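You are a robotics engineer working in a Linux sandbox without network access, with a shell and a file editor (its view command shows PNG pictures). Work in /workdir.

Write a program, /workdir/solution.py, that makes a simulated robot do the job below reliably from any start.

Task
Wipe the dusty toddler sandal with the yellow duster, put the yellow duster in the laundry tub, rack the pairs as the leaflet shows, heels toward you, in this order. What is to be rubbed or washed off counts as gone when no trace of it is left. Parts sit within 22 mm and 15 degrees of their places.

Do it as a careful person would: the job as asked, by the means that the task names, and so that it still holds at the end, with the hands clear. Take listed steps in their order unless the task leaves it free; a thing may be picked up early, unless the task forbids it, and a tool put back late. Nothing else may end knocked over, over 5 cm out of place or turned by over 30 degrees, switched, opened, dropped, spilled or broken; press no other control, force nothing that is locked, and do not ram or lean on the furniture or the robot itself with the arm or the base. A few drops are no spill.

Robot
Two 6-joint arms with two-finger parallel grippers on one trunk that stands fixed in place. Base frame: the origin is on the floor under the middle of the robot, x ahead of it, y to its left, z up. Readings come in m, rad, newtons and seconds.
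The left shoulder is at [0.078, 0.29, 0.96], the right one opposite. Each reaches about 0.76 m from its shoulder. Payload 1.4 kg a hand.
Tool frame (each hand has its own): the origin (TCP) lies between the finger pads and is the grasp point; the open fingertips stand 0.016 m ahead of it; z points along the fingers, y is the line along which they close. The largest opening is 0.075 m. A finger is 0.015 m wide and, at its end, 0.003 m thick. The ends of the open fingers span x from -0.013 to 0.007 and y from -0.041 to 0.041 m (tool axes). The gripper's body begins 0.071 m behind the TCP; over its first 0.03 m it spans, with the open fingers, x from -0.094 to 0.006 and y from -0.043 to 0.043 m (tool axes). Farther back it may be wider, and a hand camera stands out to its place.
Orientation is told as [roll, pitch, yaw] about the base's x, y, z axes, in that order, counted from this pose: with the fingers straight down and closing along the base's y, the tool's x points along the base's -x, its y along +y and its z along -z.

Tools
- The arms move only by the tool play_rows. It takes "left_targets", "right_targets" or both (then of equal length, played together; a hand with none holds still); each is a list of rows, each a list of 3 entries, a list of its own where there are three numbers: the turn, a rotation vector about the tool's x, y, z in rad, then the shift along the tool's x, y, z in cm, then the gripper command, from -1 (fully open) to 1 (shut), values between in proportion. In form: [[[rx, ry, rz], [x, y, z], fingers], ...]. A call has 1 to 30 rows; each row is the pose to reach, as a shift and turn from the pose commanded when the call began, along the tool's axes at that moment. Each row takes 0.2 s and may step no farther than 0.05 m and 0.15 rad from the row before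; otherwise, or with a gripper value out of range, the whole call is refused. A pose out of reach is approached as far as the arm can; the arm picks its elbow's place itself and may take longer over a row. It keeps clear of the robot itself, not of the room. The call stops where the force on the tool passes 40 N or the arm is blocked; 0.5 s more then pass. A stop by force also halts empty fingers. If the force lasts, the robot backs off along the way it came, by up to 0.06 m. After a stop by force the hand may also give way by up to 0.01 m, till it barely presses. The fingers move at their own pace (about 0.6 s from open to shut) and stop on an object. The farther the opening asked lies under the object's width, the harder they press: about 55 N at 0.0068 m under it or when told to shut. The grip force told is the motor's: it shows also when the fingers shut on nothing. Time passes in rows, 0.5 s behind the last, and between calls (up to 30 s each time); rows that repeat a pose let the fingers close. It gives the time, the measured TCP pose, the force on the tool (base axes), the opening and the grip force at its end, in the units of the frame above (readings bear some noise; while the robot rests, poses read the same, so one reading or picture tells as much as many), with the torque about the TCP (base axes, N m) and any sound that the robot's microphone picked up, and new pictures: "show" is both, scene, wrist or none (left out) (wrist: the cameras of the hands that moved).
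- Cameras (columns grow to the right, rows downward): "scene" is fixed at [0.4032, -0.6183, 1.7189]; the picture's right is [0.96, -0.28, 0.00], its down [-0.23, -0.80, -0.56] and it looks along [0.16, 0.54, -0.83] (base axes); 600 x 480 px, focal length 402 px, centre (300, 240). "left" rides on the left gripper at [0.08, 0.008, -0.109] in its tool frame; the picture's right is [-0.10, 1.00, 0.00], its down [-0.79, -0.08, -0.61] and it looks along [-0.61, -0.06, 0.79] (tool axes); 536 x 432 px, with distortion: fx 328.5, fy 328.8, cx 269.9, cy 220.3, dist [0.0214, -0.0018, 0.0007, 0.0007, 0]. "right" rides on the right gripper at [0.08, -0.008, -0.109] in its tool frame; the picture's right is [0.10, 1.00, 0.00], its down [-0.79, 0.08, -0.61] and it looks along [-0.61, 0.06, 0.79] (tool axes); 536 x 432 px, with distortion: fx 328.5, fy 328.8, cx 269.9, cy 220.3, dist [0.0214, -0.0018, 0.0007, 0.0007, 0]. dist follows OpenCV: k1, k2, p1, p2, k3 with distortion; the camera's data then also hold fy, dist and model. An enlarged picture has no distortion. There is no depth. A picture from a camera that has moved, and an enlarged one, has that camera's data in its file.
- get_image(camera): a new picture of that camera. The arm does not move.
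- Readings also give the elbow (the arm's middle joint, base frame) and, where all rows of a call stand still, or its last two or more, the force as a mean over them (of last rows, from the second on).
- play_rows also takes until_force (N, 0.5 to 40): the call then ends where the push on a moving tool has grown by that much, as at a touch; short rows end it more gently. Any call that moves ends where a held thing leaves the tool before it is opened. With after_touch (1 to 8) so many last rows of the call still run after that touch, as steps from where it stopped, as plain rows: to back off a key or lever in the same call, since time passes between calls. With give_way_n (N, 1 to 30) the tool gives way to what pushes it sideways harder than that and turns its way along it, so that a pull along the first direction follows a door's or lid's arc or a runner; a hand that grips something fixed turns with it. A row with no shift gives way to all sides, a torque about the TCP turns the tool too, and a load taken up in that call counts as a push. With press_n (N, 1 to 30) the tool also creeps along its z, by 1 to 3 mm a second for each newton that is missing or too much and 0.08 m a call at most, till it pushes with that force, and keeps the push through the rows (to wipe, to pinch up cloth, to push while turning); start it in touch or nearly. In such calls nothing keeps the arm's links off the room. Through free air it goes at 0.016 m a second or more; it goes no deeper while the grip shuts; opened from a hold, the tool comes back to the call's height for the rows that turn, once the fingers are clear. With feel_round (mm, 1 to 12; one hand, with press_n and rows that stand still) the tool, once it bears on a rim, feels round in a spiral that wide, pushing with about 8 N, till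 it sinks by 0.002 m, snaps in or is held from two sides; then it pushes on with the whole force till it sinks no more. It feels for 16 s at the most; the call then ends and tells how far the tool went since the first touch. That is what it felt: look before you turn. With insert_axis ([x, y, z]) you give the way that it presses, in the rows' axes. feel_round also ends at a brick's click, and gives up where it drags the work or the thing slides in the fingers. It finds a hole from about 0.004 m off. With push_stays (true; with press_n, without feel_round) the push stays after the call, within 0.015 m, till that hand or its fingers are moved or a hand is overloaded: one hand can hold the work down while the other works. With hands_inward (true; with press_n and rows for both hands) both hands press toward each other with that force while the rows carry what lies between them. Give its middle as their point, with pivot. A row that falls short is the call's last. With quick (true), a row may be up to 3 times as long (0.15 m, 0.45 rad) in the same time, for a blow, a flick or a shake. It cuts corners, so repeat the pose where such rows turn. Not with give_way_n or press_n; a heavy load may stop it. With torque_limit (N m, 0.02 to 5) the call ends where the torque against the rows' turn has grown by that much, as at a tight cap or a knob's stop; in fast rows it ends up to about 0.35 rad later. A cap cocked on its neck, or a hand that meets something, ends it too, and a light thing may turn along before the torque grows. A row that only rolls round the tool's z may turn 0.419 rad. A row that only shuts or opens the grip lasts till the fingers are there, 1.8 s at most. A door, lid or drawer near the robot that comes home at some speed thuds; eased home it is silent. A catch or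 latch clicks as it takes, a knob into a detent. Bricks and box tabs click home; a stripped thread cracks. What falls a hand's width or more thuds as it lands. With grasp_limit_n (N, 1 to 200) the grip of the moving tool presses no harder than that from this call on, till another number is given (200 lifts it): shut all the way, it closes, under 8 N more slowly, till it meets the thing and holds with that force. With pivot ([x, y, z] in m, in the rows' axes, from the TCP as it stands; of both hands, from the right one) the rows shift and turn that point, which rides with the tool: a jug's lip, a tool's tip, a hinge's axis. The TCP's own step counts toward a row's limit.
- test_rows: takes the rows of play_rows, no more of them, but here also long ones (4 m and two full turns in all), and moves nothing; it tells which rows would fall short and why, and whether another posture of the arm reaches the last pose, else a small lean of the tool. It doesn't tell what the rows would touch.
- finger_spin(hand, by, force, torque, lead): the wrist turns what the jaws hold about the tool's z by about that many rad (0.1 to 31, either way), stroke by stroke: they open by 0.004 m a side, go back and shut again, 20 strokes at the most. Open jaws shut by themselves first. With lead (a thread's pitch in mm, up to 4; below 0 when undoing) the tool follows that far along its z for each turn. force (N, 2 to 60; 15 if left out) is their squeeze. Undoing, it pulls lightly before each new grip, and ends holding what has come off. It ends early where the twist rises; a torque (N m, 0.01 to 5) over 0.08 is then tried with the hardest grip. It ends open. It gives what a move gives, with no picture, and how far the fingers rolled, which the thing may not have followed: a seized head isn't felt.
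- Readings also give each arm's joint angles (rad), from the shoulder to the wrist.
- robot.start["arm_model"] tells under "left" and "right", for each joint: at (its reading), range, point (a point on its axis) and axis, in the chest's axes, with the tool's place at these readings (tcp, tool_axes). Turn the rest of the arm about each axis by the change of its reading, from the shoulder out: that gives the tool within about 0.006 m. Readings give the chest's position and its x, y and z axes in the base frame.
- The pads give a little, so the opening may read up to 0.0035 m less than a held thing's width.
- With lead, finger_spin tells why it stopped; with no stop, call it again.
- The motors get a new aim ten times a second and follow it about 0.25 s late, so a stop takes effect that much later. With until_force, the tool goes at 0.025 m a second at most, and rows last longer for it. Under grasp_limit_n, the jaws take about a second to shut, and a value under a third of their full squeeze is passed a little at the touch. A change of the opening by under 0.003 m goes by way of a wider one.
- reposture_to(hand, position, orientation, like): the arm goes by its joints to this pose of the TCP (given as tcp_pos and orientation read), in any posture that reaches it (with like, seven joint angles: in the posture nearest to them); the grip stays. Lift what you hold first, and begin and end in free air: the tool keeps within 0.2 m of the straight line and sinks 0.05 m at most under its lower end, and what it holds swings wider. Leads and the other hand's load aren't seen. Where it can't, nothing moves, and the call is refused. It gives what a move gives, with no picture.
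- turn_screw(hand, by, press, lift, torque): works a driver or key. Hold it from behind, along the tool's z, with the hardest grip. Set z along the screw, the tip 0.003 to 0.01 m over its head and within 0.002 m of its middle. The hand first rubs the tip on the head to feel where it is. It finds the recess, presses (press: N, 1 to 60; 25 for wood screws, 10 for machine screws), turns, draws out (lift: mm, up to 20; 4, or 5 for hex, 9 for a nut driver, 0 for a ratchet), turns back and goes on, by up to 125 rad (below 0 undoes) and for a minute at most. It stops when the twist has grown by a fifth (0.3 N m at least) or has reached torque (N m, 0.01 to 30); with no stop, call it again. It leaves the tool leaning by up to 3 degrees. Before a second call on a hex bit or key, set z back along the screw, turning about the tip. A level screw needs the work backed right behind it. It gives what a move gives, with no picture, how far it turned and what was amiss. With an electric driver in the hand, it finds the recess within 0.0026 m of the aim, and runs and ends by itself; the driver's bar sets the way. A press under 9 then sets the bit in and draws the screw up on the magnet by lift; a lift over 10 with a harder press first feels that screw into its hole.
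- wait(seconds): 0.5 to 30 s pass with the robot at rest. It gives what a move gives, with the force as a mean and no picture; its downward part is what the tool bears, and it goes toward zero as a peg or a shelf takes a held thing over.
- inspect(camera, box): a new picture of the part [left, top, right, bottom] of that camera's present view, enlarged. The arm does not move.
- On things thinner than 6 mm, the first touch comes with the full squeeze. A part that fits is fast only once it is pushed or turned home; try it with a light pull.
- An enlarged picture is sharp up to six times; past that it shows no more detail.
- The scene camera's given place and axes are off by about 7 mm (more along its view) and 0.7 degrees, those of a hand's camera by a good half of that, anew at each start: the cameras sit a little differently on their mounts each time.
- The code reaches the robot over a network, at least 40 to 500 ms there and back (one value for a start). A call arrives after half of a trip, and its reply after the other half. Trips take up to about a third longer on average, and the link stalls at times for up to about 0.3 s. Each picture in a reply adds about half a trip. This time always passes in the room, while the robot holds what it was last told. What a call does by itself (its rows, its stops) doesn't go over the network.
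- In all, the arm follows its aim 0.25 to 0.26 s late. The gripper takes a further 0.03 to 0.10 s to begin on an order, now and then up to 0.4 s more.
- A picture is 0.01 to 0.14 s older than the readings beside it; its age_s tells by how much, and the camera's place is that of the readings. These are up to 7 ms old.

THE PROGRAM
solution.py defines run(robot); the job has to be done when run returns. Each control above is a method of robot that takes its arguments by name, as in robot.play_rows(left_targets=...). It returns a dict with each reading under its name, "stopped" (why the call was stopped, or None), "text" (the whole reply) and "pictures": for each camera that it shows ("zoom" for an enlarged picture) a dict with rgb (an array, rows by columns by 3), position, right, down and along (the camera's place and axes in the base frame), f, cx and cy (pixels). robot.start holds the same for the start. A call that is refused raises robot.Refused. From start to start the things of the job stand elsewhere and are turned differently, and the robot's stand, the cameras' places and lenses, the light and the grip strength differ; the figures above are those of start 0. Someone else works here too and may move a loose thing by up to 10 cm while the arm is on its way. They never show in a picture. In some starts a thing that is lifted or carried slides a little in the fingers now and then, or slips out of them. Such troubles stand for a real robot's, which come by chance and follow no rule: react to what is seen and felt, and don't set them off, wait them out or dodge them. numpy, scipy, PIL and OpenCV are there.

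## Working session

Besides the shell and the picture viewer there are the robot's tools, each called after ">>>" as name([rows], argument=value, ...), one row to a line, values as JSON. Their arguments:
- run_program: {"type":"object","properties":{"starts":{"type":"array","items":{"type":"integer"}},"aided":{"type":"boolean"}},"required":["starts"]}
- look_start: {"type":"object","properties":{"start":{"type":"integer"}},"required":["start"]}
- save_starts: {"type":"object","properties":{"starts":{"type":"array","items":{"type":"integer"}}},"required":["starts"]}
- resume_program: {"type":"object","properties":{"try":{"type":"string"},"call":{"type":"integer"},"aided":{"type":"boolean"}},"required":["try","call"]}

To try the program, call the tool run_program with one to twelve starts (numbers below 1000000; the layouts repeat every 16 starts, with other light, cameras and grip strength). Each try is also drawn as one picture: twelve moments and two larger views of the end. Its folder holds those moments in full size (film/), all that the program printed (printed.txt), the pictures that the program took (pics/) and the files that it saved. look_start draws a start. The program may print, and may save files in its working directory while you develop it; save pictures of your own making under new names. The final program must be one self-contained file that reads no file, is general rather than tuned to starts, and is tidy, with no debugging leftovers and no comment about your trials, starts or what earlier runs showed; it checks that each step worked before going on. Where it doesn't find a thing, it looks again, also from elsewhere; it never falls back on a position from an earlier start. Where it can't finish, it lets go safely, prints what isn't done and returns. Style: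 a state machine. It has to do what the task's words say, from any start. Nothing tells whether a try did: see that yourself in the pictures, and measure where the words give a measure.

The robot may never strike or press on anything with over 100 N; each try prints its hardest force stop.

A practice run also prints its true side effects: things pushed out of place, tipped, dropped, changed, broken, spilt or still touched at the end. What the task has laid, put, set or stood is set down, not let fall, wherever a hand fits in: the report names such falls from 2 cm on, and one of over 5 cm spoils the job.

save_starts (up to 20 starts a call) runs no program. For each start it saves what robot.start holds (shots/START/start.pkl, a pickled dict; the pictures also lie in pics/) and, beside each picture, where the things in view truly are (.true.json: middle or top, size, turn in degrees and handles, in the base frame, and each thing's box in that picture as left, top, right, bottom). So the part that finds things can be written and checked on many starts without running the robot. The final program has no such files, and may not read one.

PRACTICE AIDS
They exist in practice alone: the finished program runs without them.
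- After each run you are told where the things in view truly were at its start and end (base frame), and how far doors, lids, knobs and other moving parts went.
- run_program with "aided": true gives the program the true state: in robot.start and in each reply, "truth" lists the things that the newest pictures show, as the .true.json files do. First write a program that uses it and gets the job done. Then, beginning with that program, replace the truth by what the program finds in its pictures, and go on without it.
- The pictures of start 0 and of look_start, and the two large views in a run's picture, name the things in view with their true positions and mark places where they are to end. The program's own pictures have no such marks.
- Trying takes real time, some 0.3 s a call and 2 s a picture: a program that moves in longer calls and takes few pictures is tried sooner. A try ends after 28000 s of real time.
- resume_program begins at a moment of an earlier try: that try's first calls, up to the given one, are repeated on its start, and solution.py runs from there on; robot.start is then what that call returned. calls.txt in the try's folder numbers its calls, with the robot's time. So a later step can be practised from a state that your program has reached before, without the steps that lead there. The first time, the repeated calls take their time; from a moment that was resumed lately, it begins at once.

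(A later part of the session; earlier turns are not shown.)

View /workdir/dev/a.png

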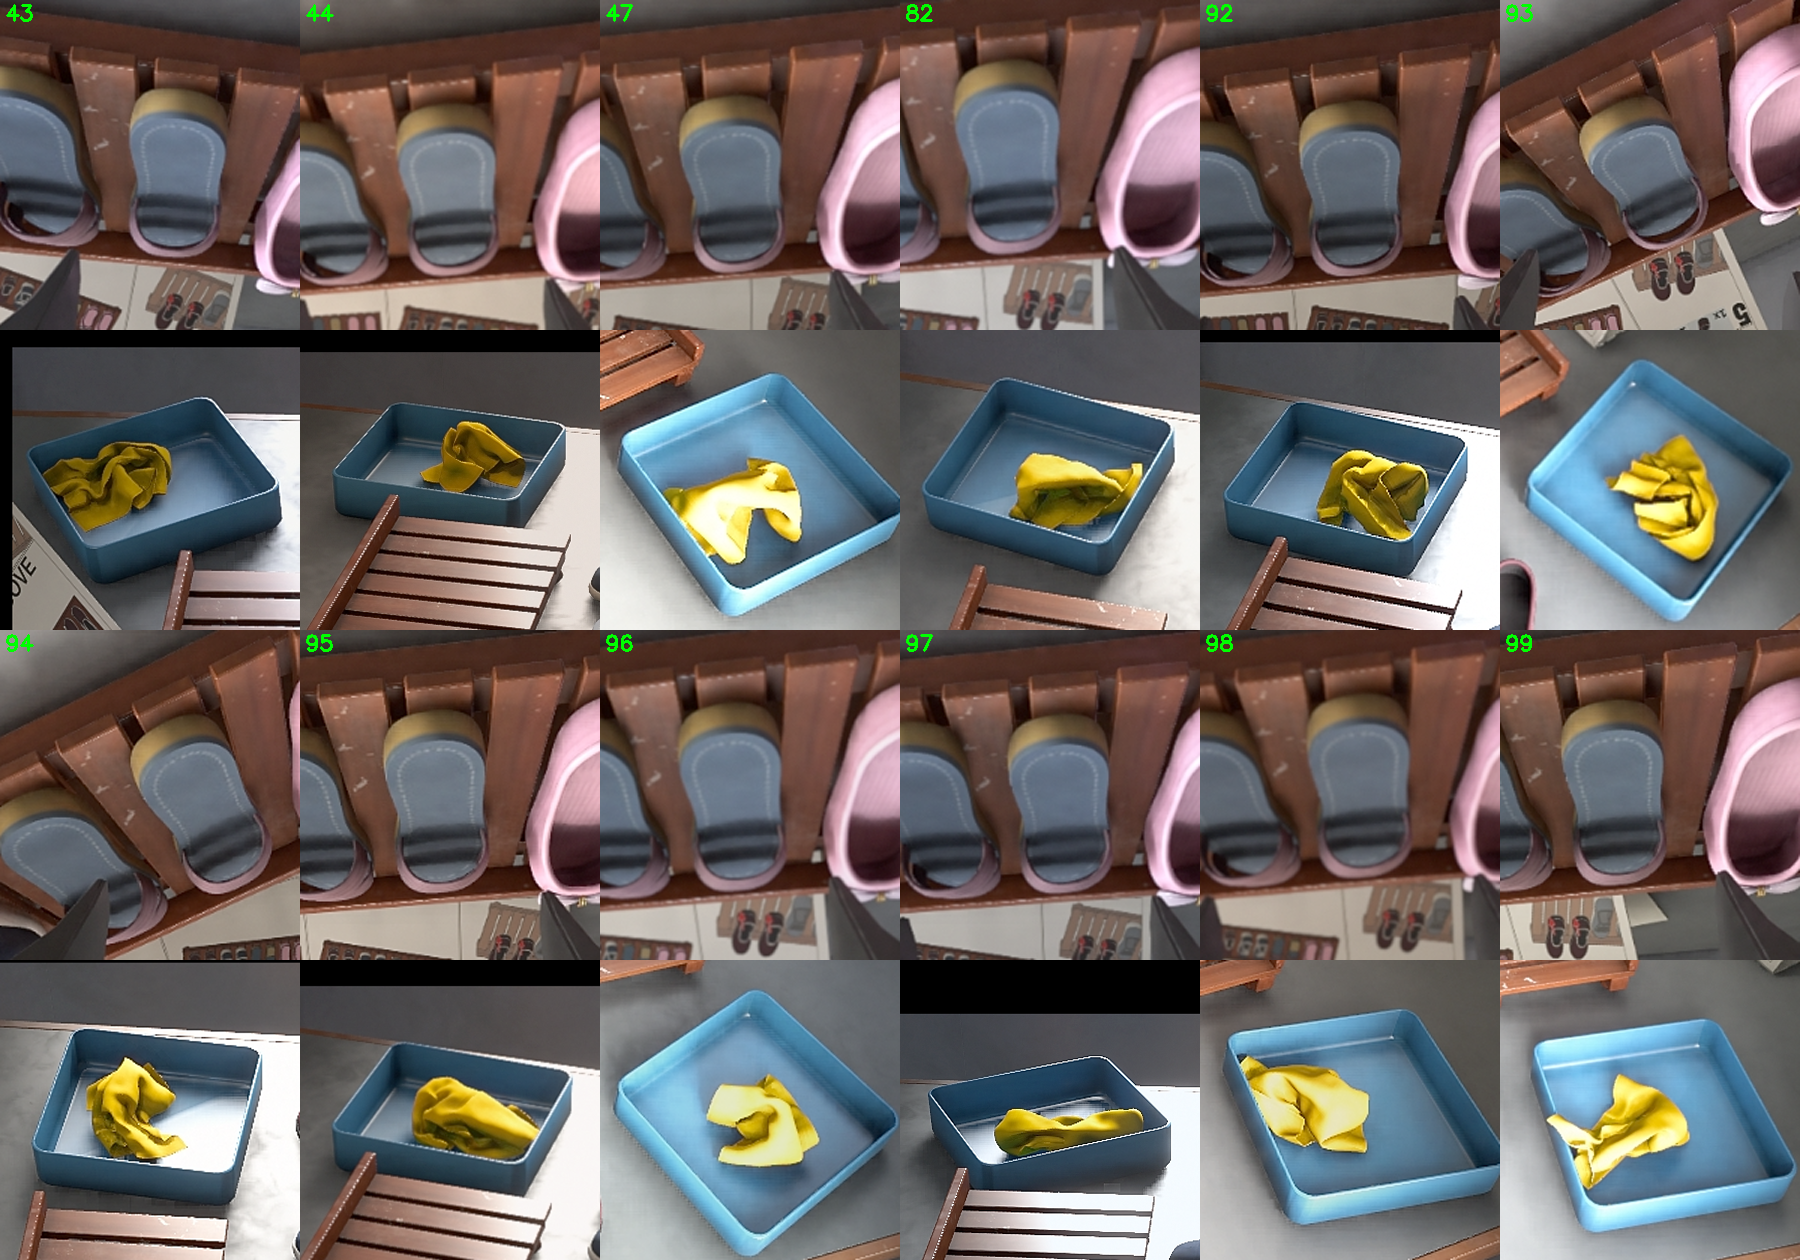

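```bash
cd /workdir && sed -n 1,520p solution.py
```

```text
"""Wipe the dusty sandal, put the duster in the tub, and rack four pairs of shoes as the leaflet shows.

Job, at the end of the file, is the state machine. It rests on
    Scene    which finds the things by matching their shapes and colours to the pictures,
    Planner  which chooses grasps and viewpoints that an arm can reach with room for the hand,
    Hands    which looks, picks, places and wipes, and checks each of these,
    Arm      which plays the paths and learns from its camera where its soft joints truly put the hand.
Lengths are in metres and angles in radians unless said otherwise.
"""

import copy
from collections import namedtuple
from contextlib import suppress
from enum import Enum, auto
from functools import cached_property
from itertools import product

import cv2
import numpy as np
from scipy import ndimage
from scipy.interpolate import CubicSpline, make_interp_spline
from scipy.linalg import block_diag
from scipy.spatial import KDTree
from scipy.spatial.transform import Rotation

UP = np.array([0.0, 0.0, 1.0])
FINGERS_DOWN = np.diag([-1.0, 1.0, -1.0])
SIDES = {"left": 1.0, "right": -1.0}
FULL_OPENING = 0.075
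deg = np.radians


# ---------------------------------------------------------------- the things of the job

TABLE = 0.74
RACK_TOP = 0.04
SLAT_PITCH = 0.285 / 8
TUB_HALF, TUB_RIM = np.array([0.097, 0.09]), 0.044

# A kind of shoe: curves round it from the sole up (see ring), the colours below, between and within them,
# its straps (see arch), its most telling colour, and how high above the sole the fingers take it.
Kind = namedtuple("Kind", "rings bands straps colour grip_height")
KINDS = {
    "clog": Kind(
        [(-67, 70, 22, 22, 26, 24, 0, 0, 0, 0, 4),
         (-71, 71, 24, 25, 28, 26, 11, 12, 12, 13, 15),
         (-70, 66, 23, 24, 27, 26, 21, 20, 22, 27, 31),
         (-71, 46, 21, 23, 25, 24, 25, 25, 27, 37, 43),
         (-68, 24, 21, 23, 22, 20, 25, 26, 25, 33, 49)],
        ["pink", "pink", "pink", "pink", "pink", "lining"], [], "pink", 0.025),
    "sandal": Kind(
        [(-69, 69, 22, 21, 26, 25, 0, 0, 0, 0, 3),
         (-73, 72, 22, 22, 28, 24, 5, 6, 6, 6, 8),
         (-72, 72, 23, 23, 27, 26, 14, 15, 12, 10, 15),
         (-72, 70, 22, 22, 25, 23, 17, 17, 14, 12, 15)],
        ["tan", "tan", "tan", "footbed", "footbed"],
        [((6, 25, 12, 47), (25, 29, 12, 44)), ((33, 28, 13, 37), (50, 26, 13, 33))], "pink", 0.016),
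    "trainer": Kind(
        [(-71, 67, 23, 20, 24, 20, 1, 0, 0, 1, 8),
         (-74, 73, 24, 22, 25, 23, 9, 8, 7, 9, 12),
         (-71, 72, 22, 19, 24, 23, 25, 22, 16, 11, 15),
         (-71, 65, 21, 19, 22, 20, 38, 36, 32, 26, 27),
         (-68, 27, 20, 18, 18, 12, 57, 50, 48, 46, 45),
         (-66, -9, 18, 19, 18, 15, 65, 58, 54, 56, 60),
         (-61, -12, 14, 17, 14, 12, 70, 60, 55, 58, 65)],
        ["white", "white", "white", "blue", "blue", "blue", "blue", "black"], [], "blue", 0.04),
    "slip-on": Kind(
        [(-70, 68, 22, 19, 24, 20, 1, 0, 0, 1, 7),
         (-73, 72, 22, 20, 24, 22, 14, 18, 13, 11, 13),
         (-70, 66, 21, 19, 21, 20, 30, 28, 25, 22, 23),
         (-69, 34, 18, 18, 17, 13, 46, 43, 38, 34, 36),
         (-67, 9, 16, 18, 15, 12, 52, 46, 43, 41, 41),
         (-63, 7, 15, 16, 13, 11, 54, 46, 44, 41, 41)],
        ["white", "black", "red", "red", "red", "red", "black"], [], "red", 0.03),
}

# The leaflet's steps in their order: kind, foot (1 left, -1 right), place to the left of the rack's middle.
LEAFLET = [("clog", 1, 0.255), ("clog", -1, 0.185), ("sandal", 1, 0.108), ("sandal", -1, 0.038),
           ("trainer", 1, -0.038), ("trainer", -1, -0.108), ("slip-on", 1, -0.185), ("slip-on", -1, -0.255)]

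# Colours in logarithmic red-green and blue-green contrast and brightness:
# hue (degrees), saturation, its spread, spread across the hue, brightness, its spread.
COLOURS = {
    "pink": (22, 0.26, 0.09, 0.04, 5.0, 0.5), "lining": (24, 0.32, 0.11, 0.03, 5.0, 0.45),
    "red": (12, 0.47, 0.11, 0.04, 4.3, 0.7), "blue": (121, 0.20, 0.07, 0.03, 4.1, 0.7),
    "footbed": (130, 0.13, 0.06, 0.025, 5.0, 0.4), "white": (-20, 0.03, 0.05, 0.035, 4.9, 0.6),
    "black": (20, 0.03, 0.07, 0.04, 3.3, 0.6), "tan": (-60, 0.33, 0.12, 0.07, 4.3, 0.8),
    "wood": (-27, 0.44, 0.18, 0.05, 4.7, 0.45), "aqua": (154, 0.5, 0.2, 0.06, 4.6, 0.6),
    "yellow": (-82, 2.0, 0.6, 0.12, 4.3, 0.5), "dust": (-65, 0.15, 0.1, 0.025, 5.1, 0.35),
    "table": (0, 0.0, 0.025, 0.028, 4.8, 0.6),
}
HUES = {name: number for number, name in enumerate(COLOURS)}


# ---------------------------------------------------------------- geometry

def turn(vector):
    return Rotation.from_rotvec(vector).as_matrix()


def turn_vector(matrix):
    return Rotation.from_matrix(matrix).as_rotvec()


def about(axis, angle):
    """Rotation matrices about base axis 0, 1 or 2, for one angle or an array of them."""
    c, s = np.cos(angle), np.sin(angle)
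    i, j = (axis + 1) % 3, (axis + 2) % 3
    m = np.zeros(np.shape(angle) + (3, 3))
    m[..., axis, axis] = 1
    m[..., i, i], m[..., j, j], m[..., j, i], m[..., i, j] = c, c, s, -s
    return m


def attitude(yaw, tilt):
    """Tool axes: fingers down, tilted forward, then turned to the yaw."""
    return about(2, yaw) @ about(1, -tilt) @ FINGERS_DOWN


def wrap(angle):
    return (angle + np.pi) % (2 * np.pi) - np.pi


def grid(*axes):
    """All combinations of the values along the axes, one to a row."""
    return np.stack(np.meshgrid(*axes, indexing="ij"), -1).reshape(-1, len(axes))


def span(half, step):
    n = int(round(half / step))
    return np.arange(-n, n + 1) * step


def level(position, heading):
    """The pose (x, y, z, heading, pitch, roll) of a thing that stands upright."""
    return np.r_[position, heading, 0.0, 0.0]


def askew(pose):
    return bool(pose[4:].any())


def quarters(roll):
    """The quarter turns that a shoe has rolled by: 0 on its sole, 1 or -1 on a side, 2 or -2 upside down."""
    return round(wrap(roll) / (np.pi / 2))


def axes_of(pose):
    return about(2, pose[..., 3]) @ about(1, pose[..., 4]) @ about(0, pose[..., 5])


def placed(points, pose):
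    """Points of a thing's own frame, for the thing at one pose or at each of an array of them."""
    return points @ np.swapaxes(axes_of(pose), -1, -2) + pose[..., None, :3]


def spot(point, pose):
    return placed(np.array([point], float), pose)[..., 0, :]


def unplaced(points, pose):
    return (points - pose[:3]) @ axes_of(pose)


def clearance(eye, points, balls):
    """By how much the lines of sight to the points miss all of the balls (x, y, z, radius)."""
    rays = (points - eye) / np.linalg.norm(points - eye, axis=-1, keepdims=True)
    return (np.linalg.norm(np.cross(balls[:, None, :3] - eye, rays), axis=2) - balls[:, 3:]).min(0, initial=1.0)


LEAST_BEND = 0.25


class Kinematics:
    """Closed-form model of one arm.

    A posture holds: azimuth, rise of the upper arm, elbow bend, wrist bend, wrist swing, roll.
    """

    def __init__(self, model, chest):
        used = [0, 1, 3, 4, 5, 6]
        points = np.array(model["point"])[used] + chest
        axes = np.array(model["axis"])[used]
        tcp, tool = np.array(model["tcp"]) + chest, np.array(model["tool_axes"]).T
        along = np.linalg.lstsq(np.stack([axes[4], -axes[5]], 1), points[5] - points[4], rcond=None)[0]
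        wrist = points[4] + along[0] * axes[4]
        self.base = np.array([points[0, 0], points[0, 1], points[1, 2]])
        self.offset = np.linalg.norm(points[1] - self.base)
        self.links = [np.linalg.norm(b - a) for a, b in
                      ((points[1], points[2]), (points[2], points[3]), (points[3], wrist))]
        self.wrist = tool.T @ (wrist - tcp)
        room = np.array(model["range"])[used] - np.array(model["at"])[used, None]
        now = self.posture(tcp, tool)
        self.low, self.high = now + room[:, 0], now + room[:, 1]
        self.low[0], self.high[0] = -deg(100), deg(100)
        self.low[1], self.high[1] = now[1] - room[1, 1], now[1] - room[1, 0]
        self.low[2] = LEAST_BEND
        for joint in (4, 5):
            self.high[joint] = (room[joint, 1] - room[joint, 0]) / 2
            self.low[joint] = -self.high[joint]

    def posture(self, position, axes):
        """The postures for tool poses; for those that are too far, with the elbow at its straightest."""
        upper, fore, hand = self.links
        wrist = position + axes @ self.wrist - self.base
        azimuth = np.arctan2(wrist[..., 1], wrist[..., 0])
        m = about(2, -azimuth) @ axes @ FINGERS_DOWN
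        tilt = np.arctan2(-m[..., 0, 2], m[..., 2, 2])
        swing = -np.arcsin(np.clip(m[..., 1, 2], -1, 1))
        roll = np.arctan2(m[..., 1, 0], m[..., 1, 1])
        out = np.hypot(wrist[..., 0], wrist[..., 1]) - self.offset - hand * np.sin(tilt)
        high = wrist[..., 2] + hand * np.cos(tilt)
        reach = np.hypot(out, high)
        bend = np.arccos(np.clip((reach ** 2 - upper ** 2 - fore ** 2) / (2 * upper * fore), -1, np.cos(LEAST_BEND)))
        rise = np.arctan2(high, out) + np.arctan2(fore * np.sin(bend), upper + fore * np.cos(bend))
        return np.stack([azimuth, rise, bend, rise - bend - tilt + np.pi / 2, swing, roll], -1)

    def slack(self, posture):
        """The least room (rad) that any joint has left; with none a pose is out of reach."""
        return np.minimum(posture - self.low, self.high - posture).min(-1)

    def limited(self, posture):
        return posture.clip(self.low + 0.02, self.high - 0.02)

    def chain(self, posture):
        """Shoulder, elbow, wrist joint, wrist centre and TCP of postures, and the tool's axes."""
        azimuth, rise, bend, wrist_bend, swing, roll = np.moveaxis(np.asarray(posture), -1, 0)
        out = about(2, azimuth)[..., 0]
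        joints = [self.base + self.offset * out]
        for length, slope in zip(self.links, (rise, rise - bend, rise - bend - wrist_bend)):
            joints.append(joints[-1] + length * (np.cos(slope)[..., None] * out + np.sin(slope)[..., None] * UP))
        tilt = rise - bend - wrist_bend + np.pi / 2
        axes = about(2, azimuth) @ about(1, -tilt) @ about(0, swing) @ about(2, roll) @ FINGERS_DOWN
        joints.append(joints[-1] - axes @ self.wrist)
        return np.stack(joints, -2), axes

    def pose(self, posture):
        joints, axes = self.chain(posture)
        return joints[..., -1, :], axes


# ---------------------------------------------------------------- what the things look like

def covered(view, points, triangles, gap=0.004):
    """Which points lie behind one of the triangles, as the camera sees them."""
    at, depth = view.project(points)
    corners, far = view.project(np.swapaxes(triangles, 0, 1))
    low, high, nearest = corners.min(0).T, corners.max(0).T, far.min(0)
    near = np.flatnonzero((high[0] > at[:, 0].min()) & (low[0] < at[:, 0].max()) & (high[1] > at[:, 1].min())
                          & (low[1] < at[:, 1].max()) & (nearest > 0.02))
    p, t = np.nonzero((at[:, :1] >= low[0, near]) & (at[:, :1] <= high[0, near]) & (at[:, 1:] >= low[1, near])
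                      & (at[:, 1:] <= high[1, near]) & (nearest[near] < depth[:, None] - gap))
    arms = corners[:, near[t]] - at[p]
    b, c = arms[[1, 2, 0]], arms[[2, 0, 1]]
    share = b[..., 0] * c[..., 1] - b[..., 1] * c[..., 0]
    share /= share.sum(0) + 1e-9
    hit = (share.min(0) > -1e-4) & ((share * far[:, near[t]]).sum(0) < depth[p] - gap)
    return np.bincount(p[hit], minlength=len(points)) > 0


class Shape:
    """A surface of four-cornered faces. Each sheet is a grid of points with a colour for each band."""

    def __init__(self, sheets):
        points, faces, colours, count = [], [], [], 0
        for sheet, bands in sheets:
            index = count + np.arange(sheet[..., 0].size).reshape(sheet.shape[:2])
            faces.append(np.stack([index[:-1, :-1], index[:-1, 1:], index[1:, 1:], index[1:, :-1]], -1).reshape(-1, 4))
            colours += [band for band in bands for _ in range(sheet.shape[1] - 1)]
            points.append(sheet.reshape(-1, 3))
            count += index.size
        self.points = np.vstack(points)
        self.radius = np.linalg.norm(self.points, axis=1).max()
        _, kept, same = np.unique(self.points.round(6) + 0.0, axis=0, return_index=True, return_inverse=True)
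        self.faces = kept[same.ravel()][np.vstack(faces)]
        self.colours = np.array([HUES[colour] for colour in colours])
        corners = self.points[self.faces]
        self.middles = corners.mean(1)
        self.normals = np.cross(corners[:, 2] - corners[:, 0], corners[:, 3] - corners[:, 1]) / 2
        self.triangles = np.vstack([corners[:, :3], corners[:, [0, 2, 3]]])
        sides = {}
        for number, face in enumerate(self.faces):
            for pair in zip(face, np.roll(face, 1)):
                if pair[0] != pair[1]:
                    sides.setdefault(tuple(sorted(pair)), []).append(number)
        self.edges = np.array(list(sides))
        self.sides = np.array([(f[0], f[-1]) for f in sides.values()])
        unit = self.normals / (np.linalg.norm(self.normals, axis=1, keepdims=True) + 1e-12)
        first, second = self.sides.T
        self.sharp = ((first == second) | (self.colours[first] != self.colours[second])
                      | ((unit[first] * unit[second]).sum(1) < 0.1)) & (self.colours[first] != HUES["table"])

    def marks(self, view, pose, others):
        """What shows of the shape at this pose: faces with their shares of the picture, and edges."""
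        rays = unplaced(view.eye, pose) - self.middles
        facing = (rays * self.normals).sum(1) / np.linalg.norm(rays, axis=1) ** 3
        outline = facing[self.sides[:, 0]] * facing[self.sides[:, 1]] < 0
        edges = self.edges[self.sharp | outline]
        points = placed(np.vstack([self.middles, self.points[edges].mean(1)]), pose)
        free = view.shows(points)
        if not free.any():
            return np.zeros(0, int), np.zeros(0), edges[:0]
        shown = ~covered(view, points, placed(self.triangles, pose))
        free &= shown & ~covered(view, points, others)
        count = len(facing)
        area = np.abs(facing) / (np.abs(facing) * shown[:count]).sum()
        return np.flatnonzero(free[:count]), area[free[:count]], edges[free[count:]]

    @cached_property
    def field(self):
        """Distances from the shape, taken as solid down to its base: a grid's corner, its step, the values."""
        low, high = self.points.min(0) - 0.06, self.points.max(0) + 0.06
        step = max(0.002, np.prod(high - low) ** (1 / 3) / 85)
        size = np.ceil((high - low) / step).astype(int)
        tops = np.full(size[:2], -1, np.float32)
        corners = self.points[self.faces]
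        for face in corners[np.argsort(corners[..., 2].max(1))]:
            cv2.fillConvexPoly(tops, ((face - low) / step).round().astype(np.int32)[:, 1::-1].copy(), face[:, 2].max())
        heights = low[2] + np.arange(size[2]) * step
        outside = (heights > np.where(tops > 0, tops, -1)[..., None]) | (heights < -step / 2)
        return low, step, (ndimage.distance_transform_edt(outside) * step).astype(np.float32)

    def distance(self, points):
        low, step, values = self.field
        index = np.clip(((points - low) / step + 0.5).astype(int), 0, np.array(values.shape) - 1)
        return values[index[..., 0], index[..., 1], index[..., 2]]


def ring(back, front, *sizes, count=28):
    """A closed curve round a shoe, from its ends, four half widths and five heights (mm, heel to toe)."""
    angle = np.linspace(0, 2 * np.pi, count + 1)
    along = (1 - np.cos(angle)) / 2
    stations = np.array([0.15, 0.4, 0.65, 0.85])
    width = CubicSpline(stations, sizes[:4] / (2 * np.sqrt(stations * (1 - stations))))(np.clip(along, 0.05, 0.95))
    height = CubicSpline(np.linspace(0, 1, 5), sizes[4:])(along)
    return np.stack([back + along * (front - back), -np.sin(angle) * width, height], -1) / 1000


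def arch(along, half_width, foot, top):
    angle = np.linspace(0, np.pi, 11)
    return np.stack([np.full(11, along), half_width * np.cos(angle),
                     foot + (top - foot) * np.abs(np.sin(angle)) ** 0.8], -1) / 1000


def shoe_shape(kind, foot):
    """The surface of a shoe, toe along x. A left shoe (foot 1) curves to the right, its mate to the left."""
    rings = np.array([ring(*row) for row in kind.rings])
    sheets = [(np.concatenate([rings[:1] * [1, 0, 1], rings, rings[-1:] * [1, 0, 1]]), kind.bands)]
    sheets += [(np.array([arch(*back), arch(*front)]), ["pink"]) for back, front in kind.straps]
    curve = CubicSpline(np.linspace(-0.075, 0.075, 6), np.array([0.3, 0.2, 1.2, 1.1, -1.0, -2.1]) / 1000)
    for sheet, _ in sheets:
        sheet[..., 1] += foot * curve(sheet[..., 0])
    return Shape(sheets)


def rack_shape():
    def band(profile, colour):
        return np.array([[(x, y, z) for x in np.linspace(-0.086, 0.075, 5)] for y, z in profile]), [colour]

    sheets = [band([(y - 0.0145, RACK_TOP), (y + 0.0145, RACK_TOP)], "wood") for y in span(0.285, SLAT_PITCH)]
    for end in (1, -1):
        sheets.append(band([(end * 0.2995, RACK_TOP), (end * 0.2995, 0.031)], "wood"))
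        sheets.append(band([(end * 0.3, 0.0), (end * 0.33, 0.0)], "table"))
    rail = ((0.075, RACK_TOP), (0.075, 0.062), (0.086, 0.062), (0.086, RACK_TOP))
    return Shape(sheets + [(np.array([[(x, y, z) for y in span(0.3, 0.05)] for x, z in rail]), ["wood"] * 3)])


def tub_shape():
    angle = np.linspace(0, 2 * np.pi, 41)
    outline = np.stack([np.cos(angle), np.sin(angle), 0 * angle], -1)
    outline /= (outline ** 14).sum(1, keepdims=True) ** (1 / 14)
    levels = ((0.95, 0.0), (1.0, TUB_RIM), (0.93, 0.004), (0.5, 0.004), (0.0, 0.004))
    return Shape([(np.array([outline * [*TUB_HALF, 0] * size + z * UP for size, z in levels]), ["aqua"] * 4)])


def block_shape(half_length, half_width, height, colour):
    """A rounded block, for things that only have to be kept clear of."""
    angle = np.linspace(0, 2 * np.pi, 25)
    outline = np.stack([np.cos(angle), np.sin(angle), 0 * angle], -1)
    outline *= [half_length, half_width, 0] / (outline ** 4).sum(1, keepdims=True) ** 0.25
    return Shape([(np.array([outline, outline + height * UP, 0 * outline + height * UP]), [colour] * 2)])


# ---------------------------------------------------------------- reading pictures

NOTHING = np.zeros((0, 3, 3))


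def colour_cast(tones):
    """The tint that grey things have in a picture: the middle of the commonest of its weak colours."""
    tints = tones[(tones[:, 2] > 3.5) & (tones[:, 2] < 5.5), :2]
    casts = grid(span(0.2, 0.02), span(0.2, 0.02))
    votes = np.exp(-((tints[::10, None] - casts) ** 2).sum(2) / 0.002 - (casts ** 2).sum(1) / 0.03).sum(0)
    greys = tints[np.abs(tints - casts[votes.argmax()]).max(1) < 0.13]
    return np.median(greys, 0) if len(greys) > 200 else 0.0


class View:
    """A picture and the camera that took it."""

    def __init__(self, picture):
        rgb, self.f = np.ascontiguousarray(picture["rgb"]), float(picture["f"])
        self.centre = np.array([picture["cx"], picture["cy"]], float)
        self.eye = np.array(picture["position"], float)
        self.axes = Rotation.from_matrix(np.stack([picture[k] for k in ("right", "down", "along")], 1)).as_matrix()
        self.size = np.array(rgb.shape[1::-1])
        if picture.get("dist") is not None:
            lens = np.array([[self.f, 0, self.centre[0]], [0, picture["fy"], self.centre[1]], [0, 0, 1]])
            rgb = cv2.undistort(rgb, lens, np.array(picture["dist"]))
        self.rgb, self.slopes = rgb, {}
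        red, green, blue = np.moveaxis(np.log(cv2.GaussianBlur(rgb.astype(np.float32), (0, 0), 0.7) + 12), -1, 0)
        self.tones = np.stack([red - green, blue - green, (red + green + blue) / 3], -1)
        self.tones[..., :2] -= colour_cast(self.tones[::4, ::4].reshape(-1, 3))
        self.likeness = self.colour_likeness()
        self.yellow = ndimage.binary_opening((self.likeness[HUES["yellow"]] > 0.5) & (self.tones[..., 1] < -0.7))
        self.hidden = cv2.dilate(self.yellow.astype(np.uint8), np.ones((5, 5)))
        self.pivot = self.eye

    def project(self, points):
        local = (points - self.eye) @ self.axes
        depth = np.maximum(local[..., 2], 0.01)
        return self.centre + self.f * local[..., :2] / depth[..., None], depth

    def shows(self, points):
        at = self.project(points)[0].round().astype(int)
        inside = np.clip(at, 8, self.size - 9)
        return (at == inside).all(-1) & (self.hidden[inside[..., 1], inside[..., 0]] == 0)

    def onto(self, pixels, height):
        """Where the rays through these pixels meet a level plane."""
        rays = np.concatenate([(pixels - self.centre) / self.f, np.ones_like(pixels[..., :1])], -1) @ self.axes.T
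        return self.eye + rays * ((height - self.eye[2]) / np.minimum(rays[..., 2], -1e-3))[..., None]

    def slid(self, points, height):
        """The points slid along their lines of sight to a level plane."""
        return self.onto(self.project(points)[0], height)

    def scale(self, point):
        return self.f / self.project(point)[1]

    def swayed(self, sway):
        """The same picture from a camera shifted by sway[:3] and turned by sway[3:] about the pivot."""
        other, tip = copy.copy(self), turn(sway[3:])
        other.eye, other.axes = self.pivot + sway[:3] + tip @ (self.eye - self.pivot), tip @ self.axes
        return other

    def unswayed(self, points, sways):
        """Where the points would have to be to look as they do from each of the swayed cameras."""
        return self.pivot + (points - self.pivot - sways[:, None, :3]) @ turn(sways[:, 3:])

    def hide(self, triangles=NOTHING, balls=()):
        """Leave out of all matching what lies behind these triangles and balls (x, y, z, radius)."""
        for corners in self.project(triangles)[0].round().astype(np.int32):
            cv2.fillConvexPoly(self.hidden, corners, 1)
        for ball in balls:
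            at = self.project(ball[:3])[0].clip(-1e6, 1e6).round().astype(int)
            cv2.circle(self.hidden, at.tolist(), int(ball[3] * self.scale(ball[:3])), 1, -1)

    def colour_likeness(self):
        """For each pixel and colour, how much it speaks for (up to 1) or against (down to -1) that colour."""
        red, blue, light = np.moveaxis(self.tones, -1, 0).copy()
        odds = []
        for hue, saturation, spread, across, brightness, bright_spread in COLOURS.values():
            c, s = float(np.cos(deg(hue))), float(np.sin(deg(hue)))
            off = 1 + (((c * red + s * blue - saturation) / spread) ** 2 + ((c * blue - s * red) / across) ** 2
                       + ((light - brightness) / bright_spread) ** 2) / 6
            odds.append(0.01 + 1 / (spread * across * bright_spread * np.sqrt(off) * (off * off) ** 2))
        odds = np.array(odds)
        usual = (odds[HUES["table"]] + odds.mean(0)) / 2
        odds[HUES["footbed"]] += odds[HUES["dust"]]
        glare = self.rgb.min(2) > 240
        return np.clip(np.log(odds / usual) / 2.5, -1, 1) * (1 - 0.8 * glare.astype(np.float32))

    def colour(self, points, colours):
        """The likeness of the pixels at these points to the colours with these numbers."""
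        at = self.project(points)[0].round().astype(int)
        inside = np.clip(at, 0, self.size - 1)
        return self.likeness[colours, inside[..., 1], inside[..., 0]] * (at == inside).all(-1)

    def yellow_patches(self):
        """The pixels of each yellow patch, together with its overlit and shaded parts."""
        red, blue = self.tones[..., 0], self.tones[..., 1]
        yellowish = (blue < np.where(self.rgb[..., :2].min(2) > 215, -0.09, -0.5)) & (np.abs(red) < 0.04 - 0.25 * blue)
        grown = ndimage.binary_dilation(self.yellow, iterations=50, mask=ndimage.binary_opening(yellowish | self.yellow))
        labels = ndimage.label(ndimage.maximum_filter(grown, 15))[0] * ndimage.binary_fill_holes(grown)
        large = np.flatnonzero(np.bincount(labels.ravel())[1:] > 80) + 1
        return [np.argwhere(labels == label)[::3, ::-1].astype(float) for label in large]

    def lined(self, points):
        """The share of these points at which the picture shows a fine dark line."""
        at = self.project(points[self.shows(points)])[0].round().astype(int)
        lines = cv2.morphologyEx(self.tones[..., 2].copy(), cv2.MORPH_BLACKHAT, np.ones((7, 7))) > 0.05
        return lines[at[:, 1], at[:, 0]].sum() / max(len(at), 1)

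    def edge(self, at, normals, blur):
        """How clearly (0 to 1) an edge with this normal runs through each pixel position."""
        level = max(0, int(round(2 * np.log2(blur / 0.7))))
        if level not in self.slopes:
            blur = 0.7 * 2 ** (level / 2)
            tones = cv2.GaussianBlur(self.tones * np.float32([2.2, 2.2, 1.7]), (0, 0), blur * 0.8) * (blur / 8)
            dx, dy = cv2.Sobel(tones, -1, 1, 0), cv2.Sobel(tones, -1, 0, 1)
            self.slopes[level] = np.stack([(dx * dx).sum(2), (dx * dy).sum(2), (dy * dy).sum(2)], -1)
        xx, xy, yy = np.moveaxis(cv2.remap(self.slopes[level], at.astype(np.float32), None, cv2.INTER_LINEAR), -1, 0)
        across = xx * normals[:, 0] ** 2 + 2 * xy * normals[:, 0] * normals[:, 1] + yy * normals[:, 1] ** 2
        clear = np.maximum(np.sqrt(np.abs(across)) - np.sqrt(np.abs(xx + yy - across)), 0)
        return clear / (clear + 0.06)


# How well colours and edges agree, the share of the thing that shows, and the length of its edges in the picture.
Fit = namedtuple("Fit", "pose colour edges share length", defaults=[None, 0.0, 0.0, 0.0, 0.0])


def merit(fit):
    return fit.colour + 2 * fit.edges


class Pattern:
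    """What a shape at a pose shows in a view, behind the triangles of other things."""

    def __init__(self, view, shape, pose, others=NOTHING):
```

>>> run_program(starts=[1000,1001,1002,1003,1004,1005,1006,1007,1008,1009,1010,1011])

```text
start 1000: the program ran to its end; ended at 959 s after 466 calls; force stops 0; side effects: none; picture: runs/045_start1000/film.png
truly, at the start (base frame, m): yellow duster middle [0.732, 0.449, 0.751]; dusty toddler sandal middle [0.535, 0.102, 0.763], turned -82.0 degrees; tub top [0.76, -0.406, 0.744], turned -79.0 degrees; toddler clog middle [0.512, 0.219, 0.765], turned -70.0 degrees; toddler clog middle [0.519, 0.503, 0.765], turned 40.0 degrees; toddler sandal middle [0.517, -0.116, 0.763], turned -88.0 degrees; toddler trainer middle [0.53, -0.243, 0.775], turned -108.0 degrees; toddler trainer middle [0.524, 0.337, 0.775], turned -106.0 degrees; toddler slip-on middle [0.541, -0.403, 0.767], turned -90.0 degrees; toddler slip-on middle [0.545, 0.019, 0.767], turned -90.0 degrees
truly, at the end (base frame, m): yellow duster middle [0.758, -0.403, 0.762]; dusty toddler sandal middle [0.717, 0.153, 0.803], turned -90.0 degrees; tub top [0.76, -0.406, 0.744], turned -79.0 degrees; toddler clog middle [0.715, 0.305, 0.805], turned -89.0 degrees; toddler clog middle [0.715, 0.239, 0.805], turned -89.0 degrees; toddler sandal middle [0.713, 0.088, 0.803], turned -89.0 degrees; toddler trainer middle [0.715, 0.008, 0.815], turned -90.0 degrees; toddler trainer middle [0.712, -0.053, 0.815], turned -87.0 degrees; toddler slip-on middle [0.719, -0.137, 0.807], turned -90.0 degrees; toddler slip-on middle [0.717, -0.201, 0.807], turned -90.0 degrees
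PLACE: the left hand was stopped: stopped in row 7 (left hand): the held thing left the tool; the commanded pose is now the measured one
Done.

start 1001: the program ran to its end; ended at 770 s after 424 calls; force stops 0; side effects: none; picture: runs/045_start1001/film.png
truly, at the start (base frame, m): yellow duster middle [0.732, 0.449, 0.751]; dusty toddler sandal middle [0.516, 0.097, 0.763], turned -100.0 degrees; tub top [0.752, -0.388, 0.744], turned -92.0 degrees; toddler clog middle [0.514, 0.243, 0.765], turned -91.0 degrees; toddler clog middle [0.517, 0.484, 0.765], turned 1.0 degrees; toddler sandal middle [0.537, -0.136, 0.763], turned -90.0 degrees; toddler trainer middle [0.533, -0.23, 0.775], turned -105.0 degrees; toddler trainer middle [0.53, 0.325, 0.775], turned -97.0 degrees; toddler slip-on middle [0.532, -0.393, 0.767], turned 72.0 degrees; toddler slip-on middle [0.535, -0.021, 0.767], turned -83.0 degrees
truly, at the end (base frame, m): yellow duster middle [0.796, -0.402, 0.76]; dusty toddler sandal middle [0.705, 0.154, 0.803], turned -91.0 degrees; tub top [0.752, -0.388, 0.744], turned -92.0 degrees; toddler clog middle [0.714, 0.302, 0.805], turned -90.0 degrees; toddler clog middle [0.71, 0.234, 0.805], turned -92.0 degrees; toddler sandal middle [0.717, 0.087, 0.803], turned -90.0 degrees; toddler trainer middle [0.713, 0.012, 0.815], turned -88.0 degrees; toddler trainer middle [0.713, -0.055, 0.815], turned -89.0 degrees; toddler slip-on middle [0.715, -0.135, 0.807], turned -88.0 degrees; toddler slip-on middle [0.714, -0.204, 0.807], turned -89.0 degrees
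PLACE: the right hand was stopped: stopped in row 7 (right hand): the held thing left the tool; the commanded pose is now the measured one
Done.

start 1002: the program ran to its end; ended at 725 s after 463 calls; force stops 0; side effects: none; picture: runs/045_start1002/film.png
truly, at the start (base frame, m): yellow duster middle [0.682, 0.399, 0.751]; dusty toddler sandal middle [0.469, 0.052, 0.763], turned -85.0 degrees; tub top [0.744, -0.46, 0.744], turned -96.0 degrees; toddler clog middle [0.499, 0.168, 0.765], turned -93.0 degrees; toddler clog middle [0.497, 0.475, 0.765], turned 69.0 degrees; toddler sandal middle [0.469, -0.173, 0.763], turned -90.0 degrees; toddler trainer middle [0.465, -0.274, 0.775], turned -94.0 degrees; toddler trainer middle [0.472, 0.266, 0.775], turned -89.0 degrees; toddler slip-on middle [0.535, -0.433, 0.767], turned 91.0 degrees; toddler slip-on middle [0.492, -0.041, 0.767], turned 81.0 degrees
truly, at the end (base frame, m): yellow duster middle [0.762, -0.493, 0.758]; dusty toddler sandal middle [0.663, 0.106, 0.803], turned -90.0 degrees; tub top [0.744, -0.46, 0.744], turned -96.0 degrees; toddler clog middle [0.666, 0.253, 0.805], turned -91.0 degrees; toddler clog middle [0.665, 0.187, 0.805], turned -91.0 degrees; toddler sandal middle [0.662, 0.036, 0.803], turned -91.0 degrees; toddler trainer middle [0.668, -0.039, 0.815], turned -89.0 degrees; toddler trainer middle [0.663, -0.107, 0.815], turned -90.0 degrees; toddler slip-on middle [0.664, -0.187, 0.807], turned -90.0 degrees; toddler slip-on middle [0.666, -0.254, 0.807], turned -90.0 degrees
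Done.

start 1003: the program ran to its end; ended at 748 s after 459 calls; force stops 0; side effects: none; picture: runs/045_start1003/film.png
truly, at the start (base frame, m): yellow duster middle [0.632, 0.349, 0.751]; dusty toddler sandal middle [0.441, -0.016, 0.763], turned -94.0 degrees; tub top [0.756, -0.49, 0.744], turned -59.0 degrees; toddler clog middle [0.432, 0.125, 0.765], turned -71.0 degrees; toddler clog middle [0.447, 0.363, 0.765], turned -86.0 degrees; toddler sandal middle [0.394, -0.229, 0.763], turned 21.0 degrees; toddler trainer middle [0.483, -0.528, 0.775], turned -121.0 degrees; toddler trainer middle [0.421, 0.227, 0.775], turned 89.0 degrees; toddler slip-on middle [0.464, -0.416, 0.767], turned -92.0 degrees; toddler slip-on middle [0.423, -0.103, 0.767], turned 88.0 degrees; toddler shoe rack middle [0.621, -0.05, 0.771], turned -90.0 degrees
truly, at the end (base frame, m): yellow duster middle [0.773, -0.518, 0.759]; dusty toddler sandal middle [0.614, 0.053, 0.803], turned -90.0 degrees; tub top [0.756, -0.49, 0.744], turned -59.0 degrees; toddler clog middle [0.614, 0.201, 0.805], turned -89.0 degrees; toddler clog middle [0.614, 0.132, 0.805], turned -89.0 degrees; toddler sandal middle [0.616, -0.014, 0.803], turned -90.0 degrees; toddler trainer middle [0.615, -0.091, 0.815], turned -89.0 degrees; toddler trainer middle [0.614, -0.156, 0.815], turned -90.0 degrees; toddler slip-on middle [0.617, -0.237, 0.807], turned -91.0 degrees; toddler slip-on middle [0.613, -0.303, 0.807], turned -90.0 degrees
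PICK: the left clog has moved
PLACE: the right hand was stopped: stopped in row 9 (right hand): the held thing left the tool; the commanded pose is now the measured one
Done.

start 1004: the program ran to its end; ended at 718 s after 455 calls; force stops 0; side effects: none; picture: runs/045_start1004/film.png
truly, at the start (base frame, m): yellow duster middle [0.732, 0.449, 0.751]; dusty toddler sandal middle [0.528, 0.122, 0.763], turned -102.0 degrees; tub top [0.783, -0.384, 0.744], turned -95.0 degrees; toddler clog middle [0.527, 0.219, 0.765], turned -90.0 degrees; toddler clog middle [0.58, 0.52, 0.765], turned -35.0 degrees; toddler sandal middle [0.52, -0.12, 0.763], turned 76.0 degrees; toddler trainer middle [0.538, -0.22, 0.775], turned -84.0 degrees; toddler trainer middle [0.53, 0.297, 0.775], turned -85.0 degrees; toddler slip-on middle [0.522, -0.379, 0.767], turned 86.0 degrees; toddler slip-on middle [0.528, 0.004, 0.767], turned -83.0 degrees
truly, at the end (base frame, m): yellow duster middle [0.76, -0.403, 0.763]; dusty toddler sandal middle [0.717, 0.158, 0.803], turned -89.0 degrees; toddler clog middle [0.715, 0.307, 0.805], turned -88.0 degrees; toddler clog middle [0.716, 0.239, 0.805], turned -88.0 degrees; toddler sandal middle [0.719, 0.09, 0.803], turned -89.0 degrees; toddler trainer middle [0.703, 0.012, 0.815], turned -90.0 degrees; toddler trainer middle [0.714, -0.051, 0.815], turned -85.0 degrees; toddler slip-on middle [0.718, -0.136, 0.807], turned -91.0 degrees; toddler slip-on middle [0.712, -0.203, 0.807], turned -89.0 degrees
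PLACE: the left hand was stopped: stopped in row 4 (left hand): the held thing left the tool; the commanded pose is now the measured one
Done.

start 1005: the program ran to its end; ended at 714 s after 449 calls; force stops 0; side effects: none; picture: runs/045_start1005/film.png
truly, at the start (base frame, m): yellow duster middle [0.682, 0.399, 0.751]; dusty toddler sandal middle [0.488, 0.085, 0.763], turned -91.0 degrees; tub top [0.761, -0.43, 0.744], turned -75.0 degrees; toddler clog middle [0.491, 0.17, 0.765], turned -91.0 degrees; toddler clog middle [0.56, 0.486, 0.765], turned -9.0 degrees; toddler sandal middle [0.487, -0.14, 0.763], turned -84.0 degrees; toddler trainer middle [0.48, -0.297, 0.775], turned -61.0 degrees; toddler trainer middle [0.486, 0.255, 0.775], turned -90.0 degrees; toddler slip-on middle [0.553, -0.48, 0.767], turned 143.0 degrees; toddler slip-on middle [0.473, -0.038, 0.767], turned 67.0 degrees
truly, at the end (base frame, m): yellow duster middle [0.77, -0.456, 0.763]; dusty toddler sandal middle [0.66, 0.106, 0.803], turned -90.0 degrees; tub top [0.761, -0.43, 0.744], turned -75.0 degrees; toddler clog middle [0.665, 0.254, 0.805], turned -88.0 degrees; toddler clog middle [0.663, 0.184, 0.805], turned -90.0 degrees; toddler sandal middle [0.667, 0.034, 0.803], turned -88.0 degrees; toddler trainer middle [0.665, -0.04, 0.815], turned -88.0 degrees; toddler trainer middle [0.664, -0.108, 0.815], turned -90.0 degrees; toddler slip-on middle [0.666, -0.188, 0.807], turned -90.0 degrees; toddler slip-on middle [0.661, -0.255, 0.807], turned -89.0 degrees
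Done.

start 1006: the program ran to its end; ended at 644 s after 407 calls; force stops 0; side effects: none; picture: runs/045_start1006/film.png
truly, at the start (base frame, m): yellow duster middle [0.682, 0.399, 0.751]; dusty toddler sandal middle [0.472, 0.073, 0.763], turned -84.0 degrees; tub top [0.673, -0.444, 0.744], turned -95.0 degrees; toddler clog middle [0.469, 0.179, 0.765], turned -75.0 degrees; toddler clog middle [0.541, 0.473, 0.765], turned -63.0 degrees; toddler sandal middle [0.487, -0.162, 0.763], turned -88.0 degrees; toddler trainer middle [0.455, -0.293, 0.775], turned -100.0 degrees; toddler trainer middle [0.492, 0.295, 0.775], turned -109.0 degrees; toddler slip-on middle [0.482, -0.424, 0.767], turned -138.0 degrees; toddler slip-on middle [0.481, -0.071, 0.767], turned 90.0 degrees
truly, at the end (base frame, m): yellow duster middle [0.682, -0.462, 0.757]; dusty toddler sandal middle [0.664, 0.104, 0.803], turned -88.0 degrees; tub top [0.673, -0.444, 0.744], turned -95.0 degrees; toddler clog middle [0.665, 0.253, 0.805], turned -88.0 degrees; toddler clog middle [0.663, 0.183, 0.805], turned -87.0 degrees; toddler sandal middle [0.667, 0.033, 0.803], turned -90.0 degrees; toddler trainer middle [0.672, -0.038, 0.815], turned -88.0 degrees; toddler trainer middle [0.667, -0.105, 0.815], turned -90.0 degrees; toddler slip-on middle [0.665, -0.184, 0.807], turned -89.0 degrees; toddler slip-on middle [0.658, -0.252, 0.807], turned -91.0 degrees
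Done.

start 1007: the program ran to its end; ended at 669 s after 422 calls; force stops 0; side effects: none; picture: runs/045_start1007/film.png
truly, at the start (base frame, m): yellow duster middle [0.732, 0.449, 0.751]; dusty toddler sandal middle [0.527, 0.118, 0.763], turned -85.0 degrees; tub top [0.764, -0.381, 0.744], turned -93.0 degrees; toddler clog middle [0.514, 0.226, 0.765], turned -89.0 degrees; toddler clog middle [0.516, 0.527, 0.765], turned 6.0 degrees; toddler sandal middle [0.533, -0.149, 0.763], turned -90.0 degrees; toddler trainer middle [0.525, -0.235, 0.775], turned -92.0 degrees; toddler trainer middle [0.531, 0.311, 0.775], turned -89.0 degrees; toddler slip-on middle [0.533, -0.326, 0.767], turned 98.0 degrees; toddler slip-on middle [0.53, 0.018, 0.767], turned -97.0 degrees
truly, at the end (base frame, m): yellow duster middle [0.732, -0.36, 0.758]; dusty toddler sandal middle [0.713, 0.154, 0.803], turned -89.0 degrees; tub top [0.764, -0.381, 0.744], turned -93.0 degrees; toddler clog middle [0.717, 0.302, 0.805], turned -89.0 degrees; toddler clog middle [0.712, 0.234, 0.805], turned -90.0 degrees; toddler sandal middle [0.719, 0.084, 0.803], turned -91.0 degrees; toddler trainer middle [0.715, 0.01, 0.815], turned -91.0 degrees; toddler trainer middle [0.717, -0.055, 0.815], turned -92.0 degrees; toddler slip-on middle [0.717, -0.136, 0.807], turned -91.0 degrees; toddler slip-on middle [0.713, -0.203, 0.807], turned -91.0 degrees
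Done.

start 1008: the program ran to its end; ended at 760 s after 448 calls; force stops 0; side effects: none; picture: runs/045_start1008/film.png
truly, at the start (base frame, m): yellow duster middle [0.732, 0.449, 0.751]; dusty toddler sandal middle [0.521, 0.126, 0.763], turned -97.0 degrees; tub top [0.771, -0.413, 0.744], turned -70.0 degrees; toddler clog middle [0.52, 0.223, 0.765], turned -83.0 degrees; toddler clog middle [0.504, 0.455, 0.765], turned -33.0 degrees; toddler sandal middle [0.528, -0.106, 0.763], turned 67.0 degrees; toddler trainer middle [0.533, -0.252, 0.775], turned -93.0 degrees; toddler trainer middle [0.537, 0.326, 0.775], turned -94.0 degrees; toddler slip-on middle [0.544, -0.433, 0.767], turned 56.0 degrees; toddler slip-on middle [0.539, 0.028, 0.767], turned -101.0 degrees
truly, at the end (base frame, m): yellow duster middle [0.758, -0.385, 0.758]; dusty toddler sandal middle [0.712, 0.156, 0.803], turned -90.0 degrees; tub top [0.771, -0.413, 0.744], turned -70.0 degrees; toddler clog middle [0.71, 0.302, 0.805], turned -90.0 degrees; toddler clog middle [0.712, 0.235, 0.805], turned -90.0 degrees; toddler sandal middle [0.715, 0.087, 0.803], turned -90.0 degrees; toddler trainer middle [0.713, 0.006, 0.815], turned -91.0 degrees; toddler trainer middle [0.712, -0.059, 0.815], turned -92.0 degrees; toddler slip-on middle [0.716, -0.137, 0.807], turned -90.0 degrees; toddler slip-on middle [0.714, -0.206, 0.807], turned -89.0 degrees
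TELL_FEET: the right trainer is not where it was
Done.

start 1009: the program ran to its end; ended at 692 s after 437 calls; force stops 0; side effects: none; picture: runs/045_start1009/film.png
truly, at the start (base frame, m): yellow duster middle [0.732, 0.449, 0.751]; dusty toddler sandal middle [0.529, 0.118, 0.763], turned -88.0 degrees; tub top [0.75, -0.403, 0.744], turned -61.0 degrees; toddler clog middle [0.549, 0.209, 0.765], turned -90.0 degrees; toddler clog middle [0.545, 0.459, 0.765], turned 58.0 degrees; toddler sandal middle [0.531, -0.112, 0.763], turned -94.0 degrees; toddler trainer middle [0.527, -0.207, 0.775], turned -99.0 degrees; toddler trainer middle [0.542, 0.339, 0.775], turned -99.0 degrees; toddler slip-on middle [0.467, -0.333, 0.767], turned 44.0 degrees; toddler slip-on middle [0.515, -0.019, 0.767], turned -92.0 degrees
truly, at the end (base frame, m): yellow duster middle [0.722, -0.388, 0.755]; dusty toddler sandal middle [0.714, 0.159, 0.803], turned -88.0 degrees; tub top [0.75, -0.403, 0.744], turned -61.0 degrees; toddler clog middle [0.711, 0.305, 0.805], turned -88.0 degrees; toddler clog middle [0.715, 0.234, 0.805], turned -89.0 degrees; toddler sandal middle [0.717, 0.089, 0.803], turned -91.0 degrees; toddler trainer middle [0.714, 0.011, 0.815], turned -90.0 degrees; toddler trainer middle [0.713, -0.051, 0.815], turned -85.0 degrees; toddler slip-on middle [0.717, -0.128, 0.807], turned -89.0 degrees; toddler slip-on middle [0.719, -0.201, 0.807], turned -91.0 degrees
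Done.

start 1010: the program ran to its end; ended at 786 s after 475 calls; force stops 0; side effects: none; picture: runs/045_start1010/film.png
truly, at the start (base frame, m): yellow duster middle [0.732, 0.449, 0.751]; dusty toddler sandal middle [0.525, 0.122, 0.763], turned -79.0 degrees; tub top [0.784, -0.41, 0.744], turned -99.0 degrees; toddler clog middle [0.524, 0.219, 0.765], turned -89.0 degrees; toddler clog middle [0.528, 0.456, 0.765], turned 26.0 degrees; toddler sandal middle [0.543, -0.097, 0.763], turned -86.0 degrees; toddler trainer middle [0.533, -0.205, 0.775], turned -77.0 degrees; toddler trainer middle [0.534, 0.301, 0.775], turned -100.0 degrees; toddler slip-on middle [0.511, -0.378, 0.767], turned -68.0 degrees; toddler slip-on middle [0.522, -0.001, 0.767], turned 78.0 degrees
truly, at the end (base frame, m): yellow duster middle [0.75, -0.412, 0.761]; dusty toddler sandal middle [0.716, 0.154, 0.803], turned -89.0 degrees; tub top [0.784, -0.41, 0.744], turned -99.0 degrees; toddler clog middle [0.715, 0.307, 0.805], turned -88.0 degrees; toddler clog middle [0.716, 0.239, 0.805], turned -88.0 degrees; toddler sandal middle [0.714, 0.088, 0.803], turned -91.0 degrees; toddler trainer middle [0.716, 0.006, 0.815], turned -90.0 degrees; toddler trainer middle [0.715, -0.057, 0.815], turned -93.0 degrees; toddler slip-on middle [0.716, -0.134, 0.807], turned -90.0 degrees; toddler slip-on middle [0.717, -0.202, 0.807], turned -90.0 degrees
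Done.

start 1011: the program ran to its end; ended at 830 s after 434 calls; force stops 0; side effects: none; picture: runs/045_start1011/film.png
truly, at the start (base frame, m): yellow duster middle [0.732, 0.449, 0.751]; dusty toddler sandal middle [0.522, 0.124, 0.763], turned -88.0 degrees; tub top [0.761, -0.412, 0.744], turned -91.0 degrees; toddler clog middle [0.518, 0.228, 0.765], turned -92.0 degrees; toddler clog middle [0.5, 0.522, 0.765], turned -100.0 degrees; toddler sandal middle [0.497, -0.127, 0.763], turned -87.0 degrees; toddler trainer middle [0.529, -0.225, 0.775], turned -88.0 degrees; toddler trainer middle [0.522, 0.332, 0.775], turned -118.0 degrees; toddler slip-on middle [0.584, -0.383, 0.767], turned 151.0 degrees; toddler slip-on middle [0.517, 0.028, 0.767], turned -100.0 degrees
truly, at the end (base frame, m): yellow duster middle [0.762, -0.409, 0.76]; dusty toddler sandal middle [0.713, 0.156, 0.803], turned -90.0 degrees; tub top [0.761, -0.412, 0.744], turned -91.0 degrees; toddler clog middle [0.715, 0.304, 0.805], turned -89.0 degrees; toddler clog middle [0.713, 0.235, 0.805], turned -91.0 degrees; toddler sandal middle [0.711, 0.087, 0.803], turned -92.0 degrees; toddler trainer middle [0.714, 0.008, 0.815], turned -91.0 degrees; toddler trainer middle [0.712, -0.057, 0.815], turned -90.0 degrees; toddler slip-on middle [0.716, -0.134, 0.807], turned -89.0 degrees; toddler slip-on middle [0.715, -0.203, 0.807], turned -90.0 degrees
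Done.
```

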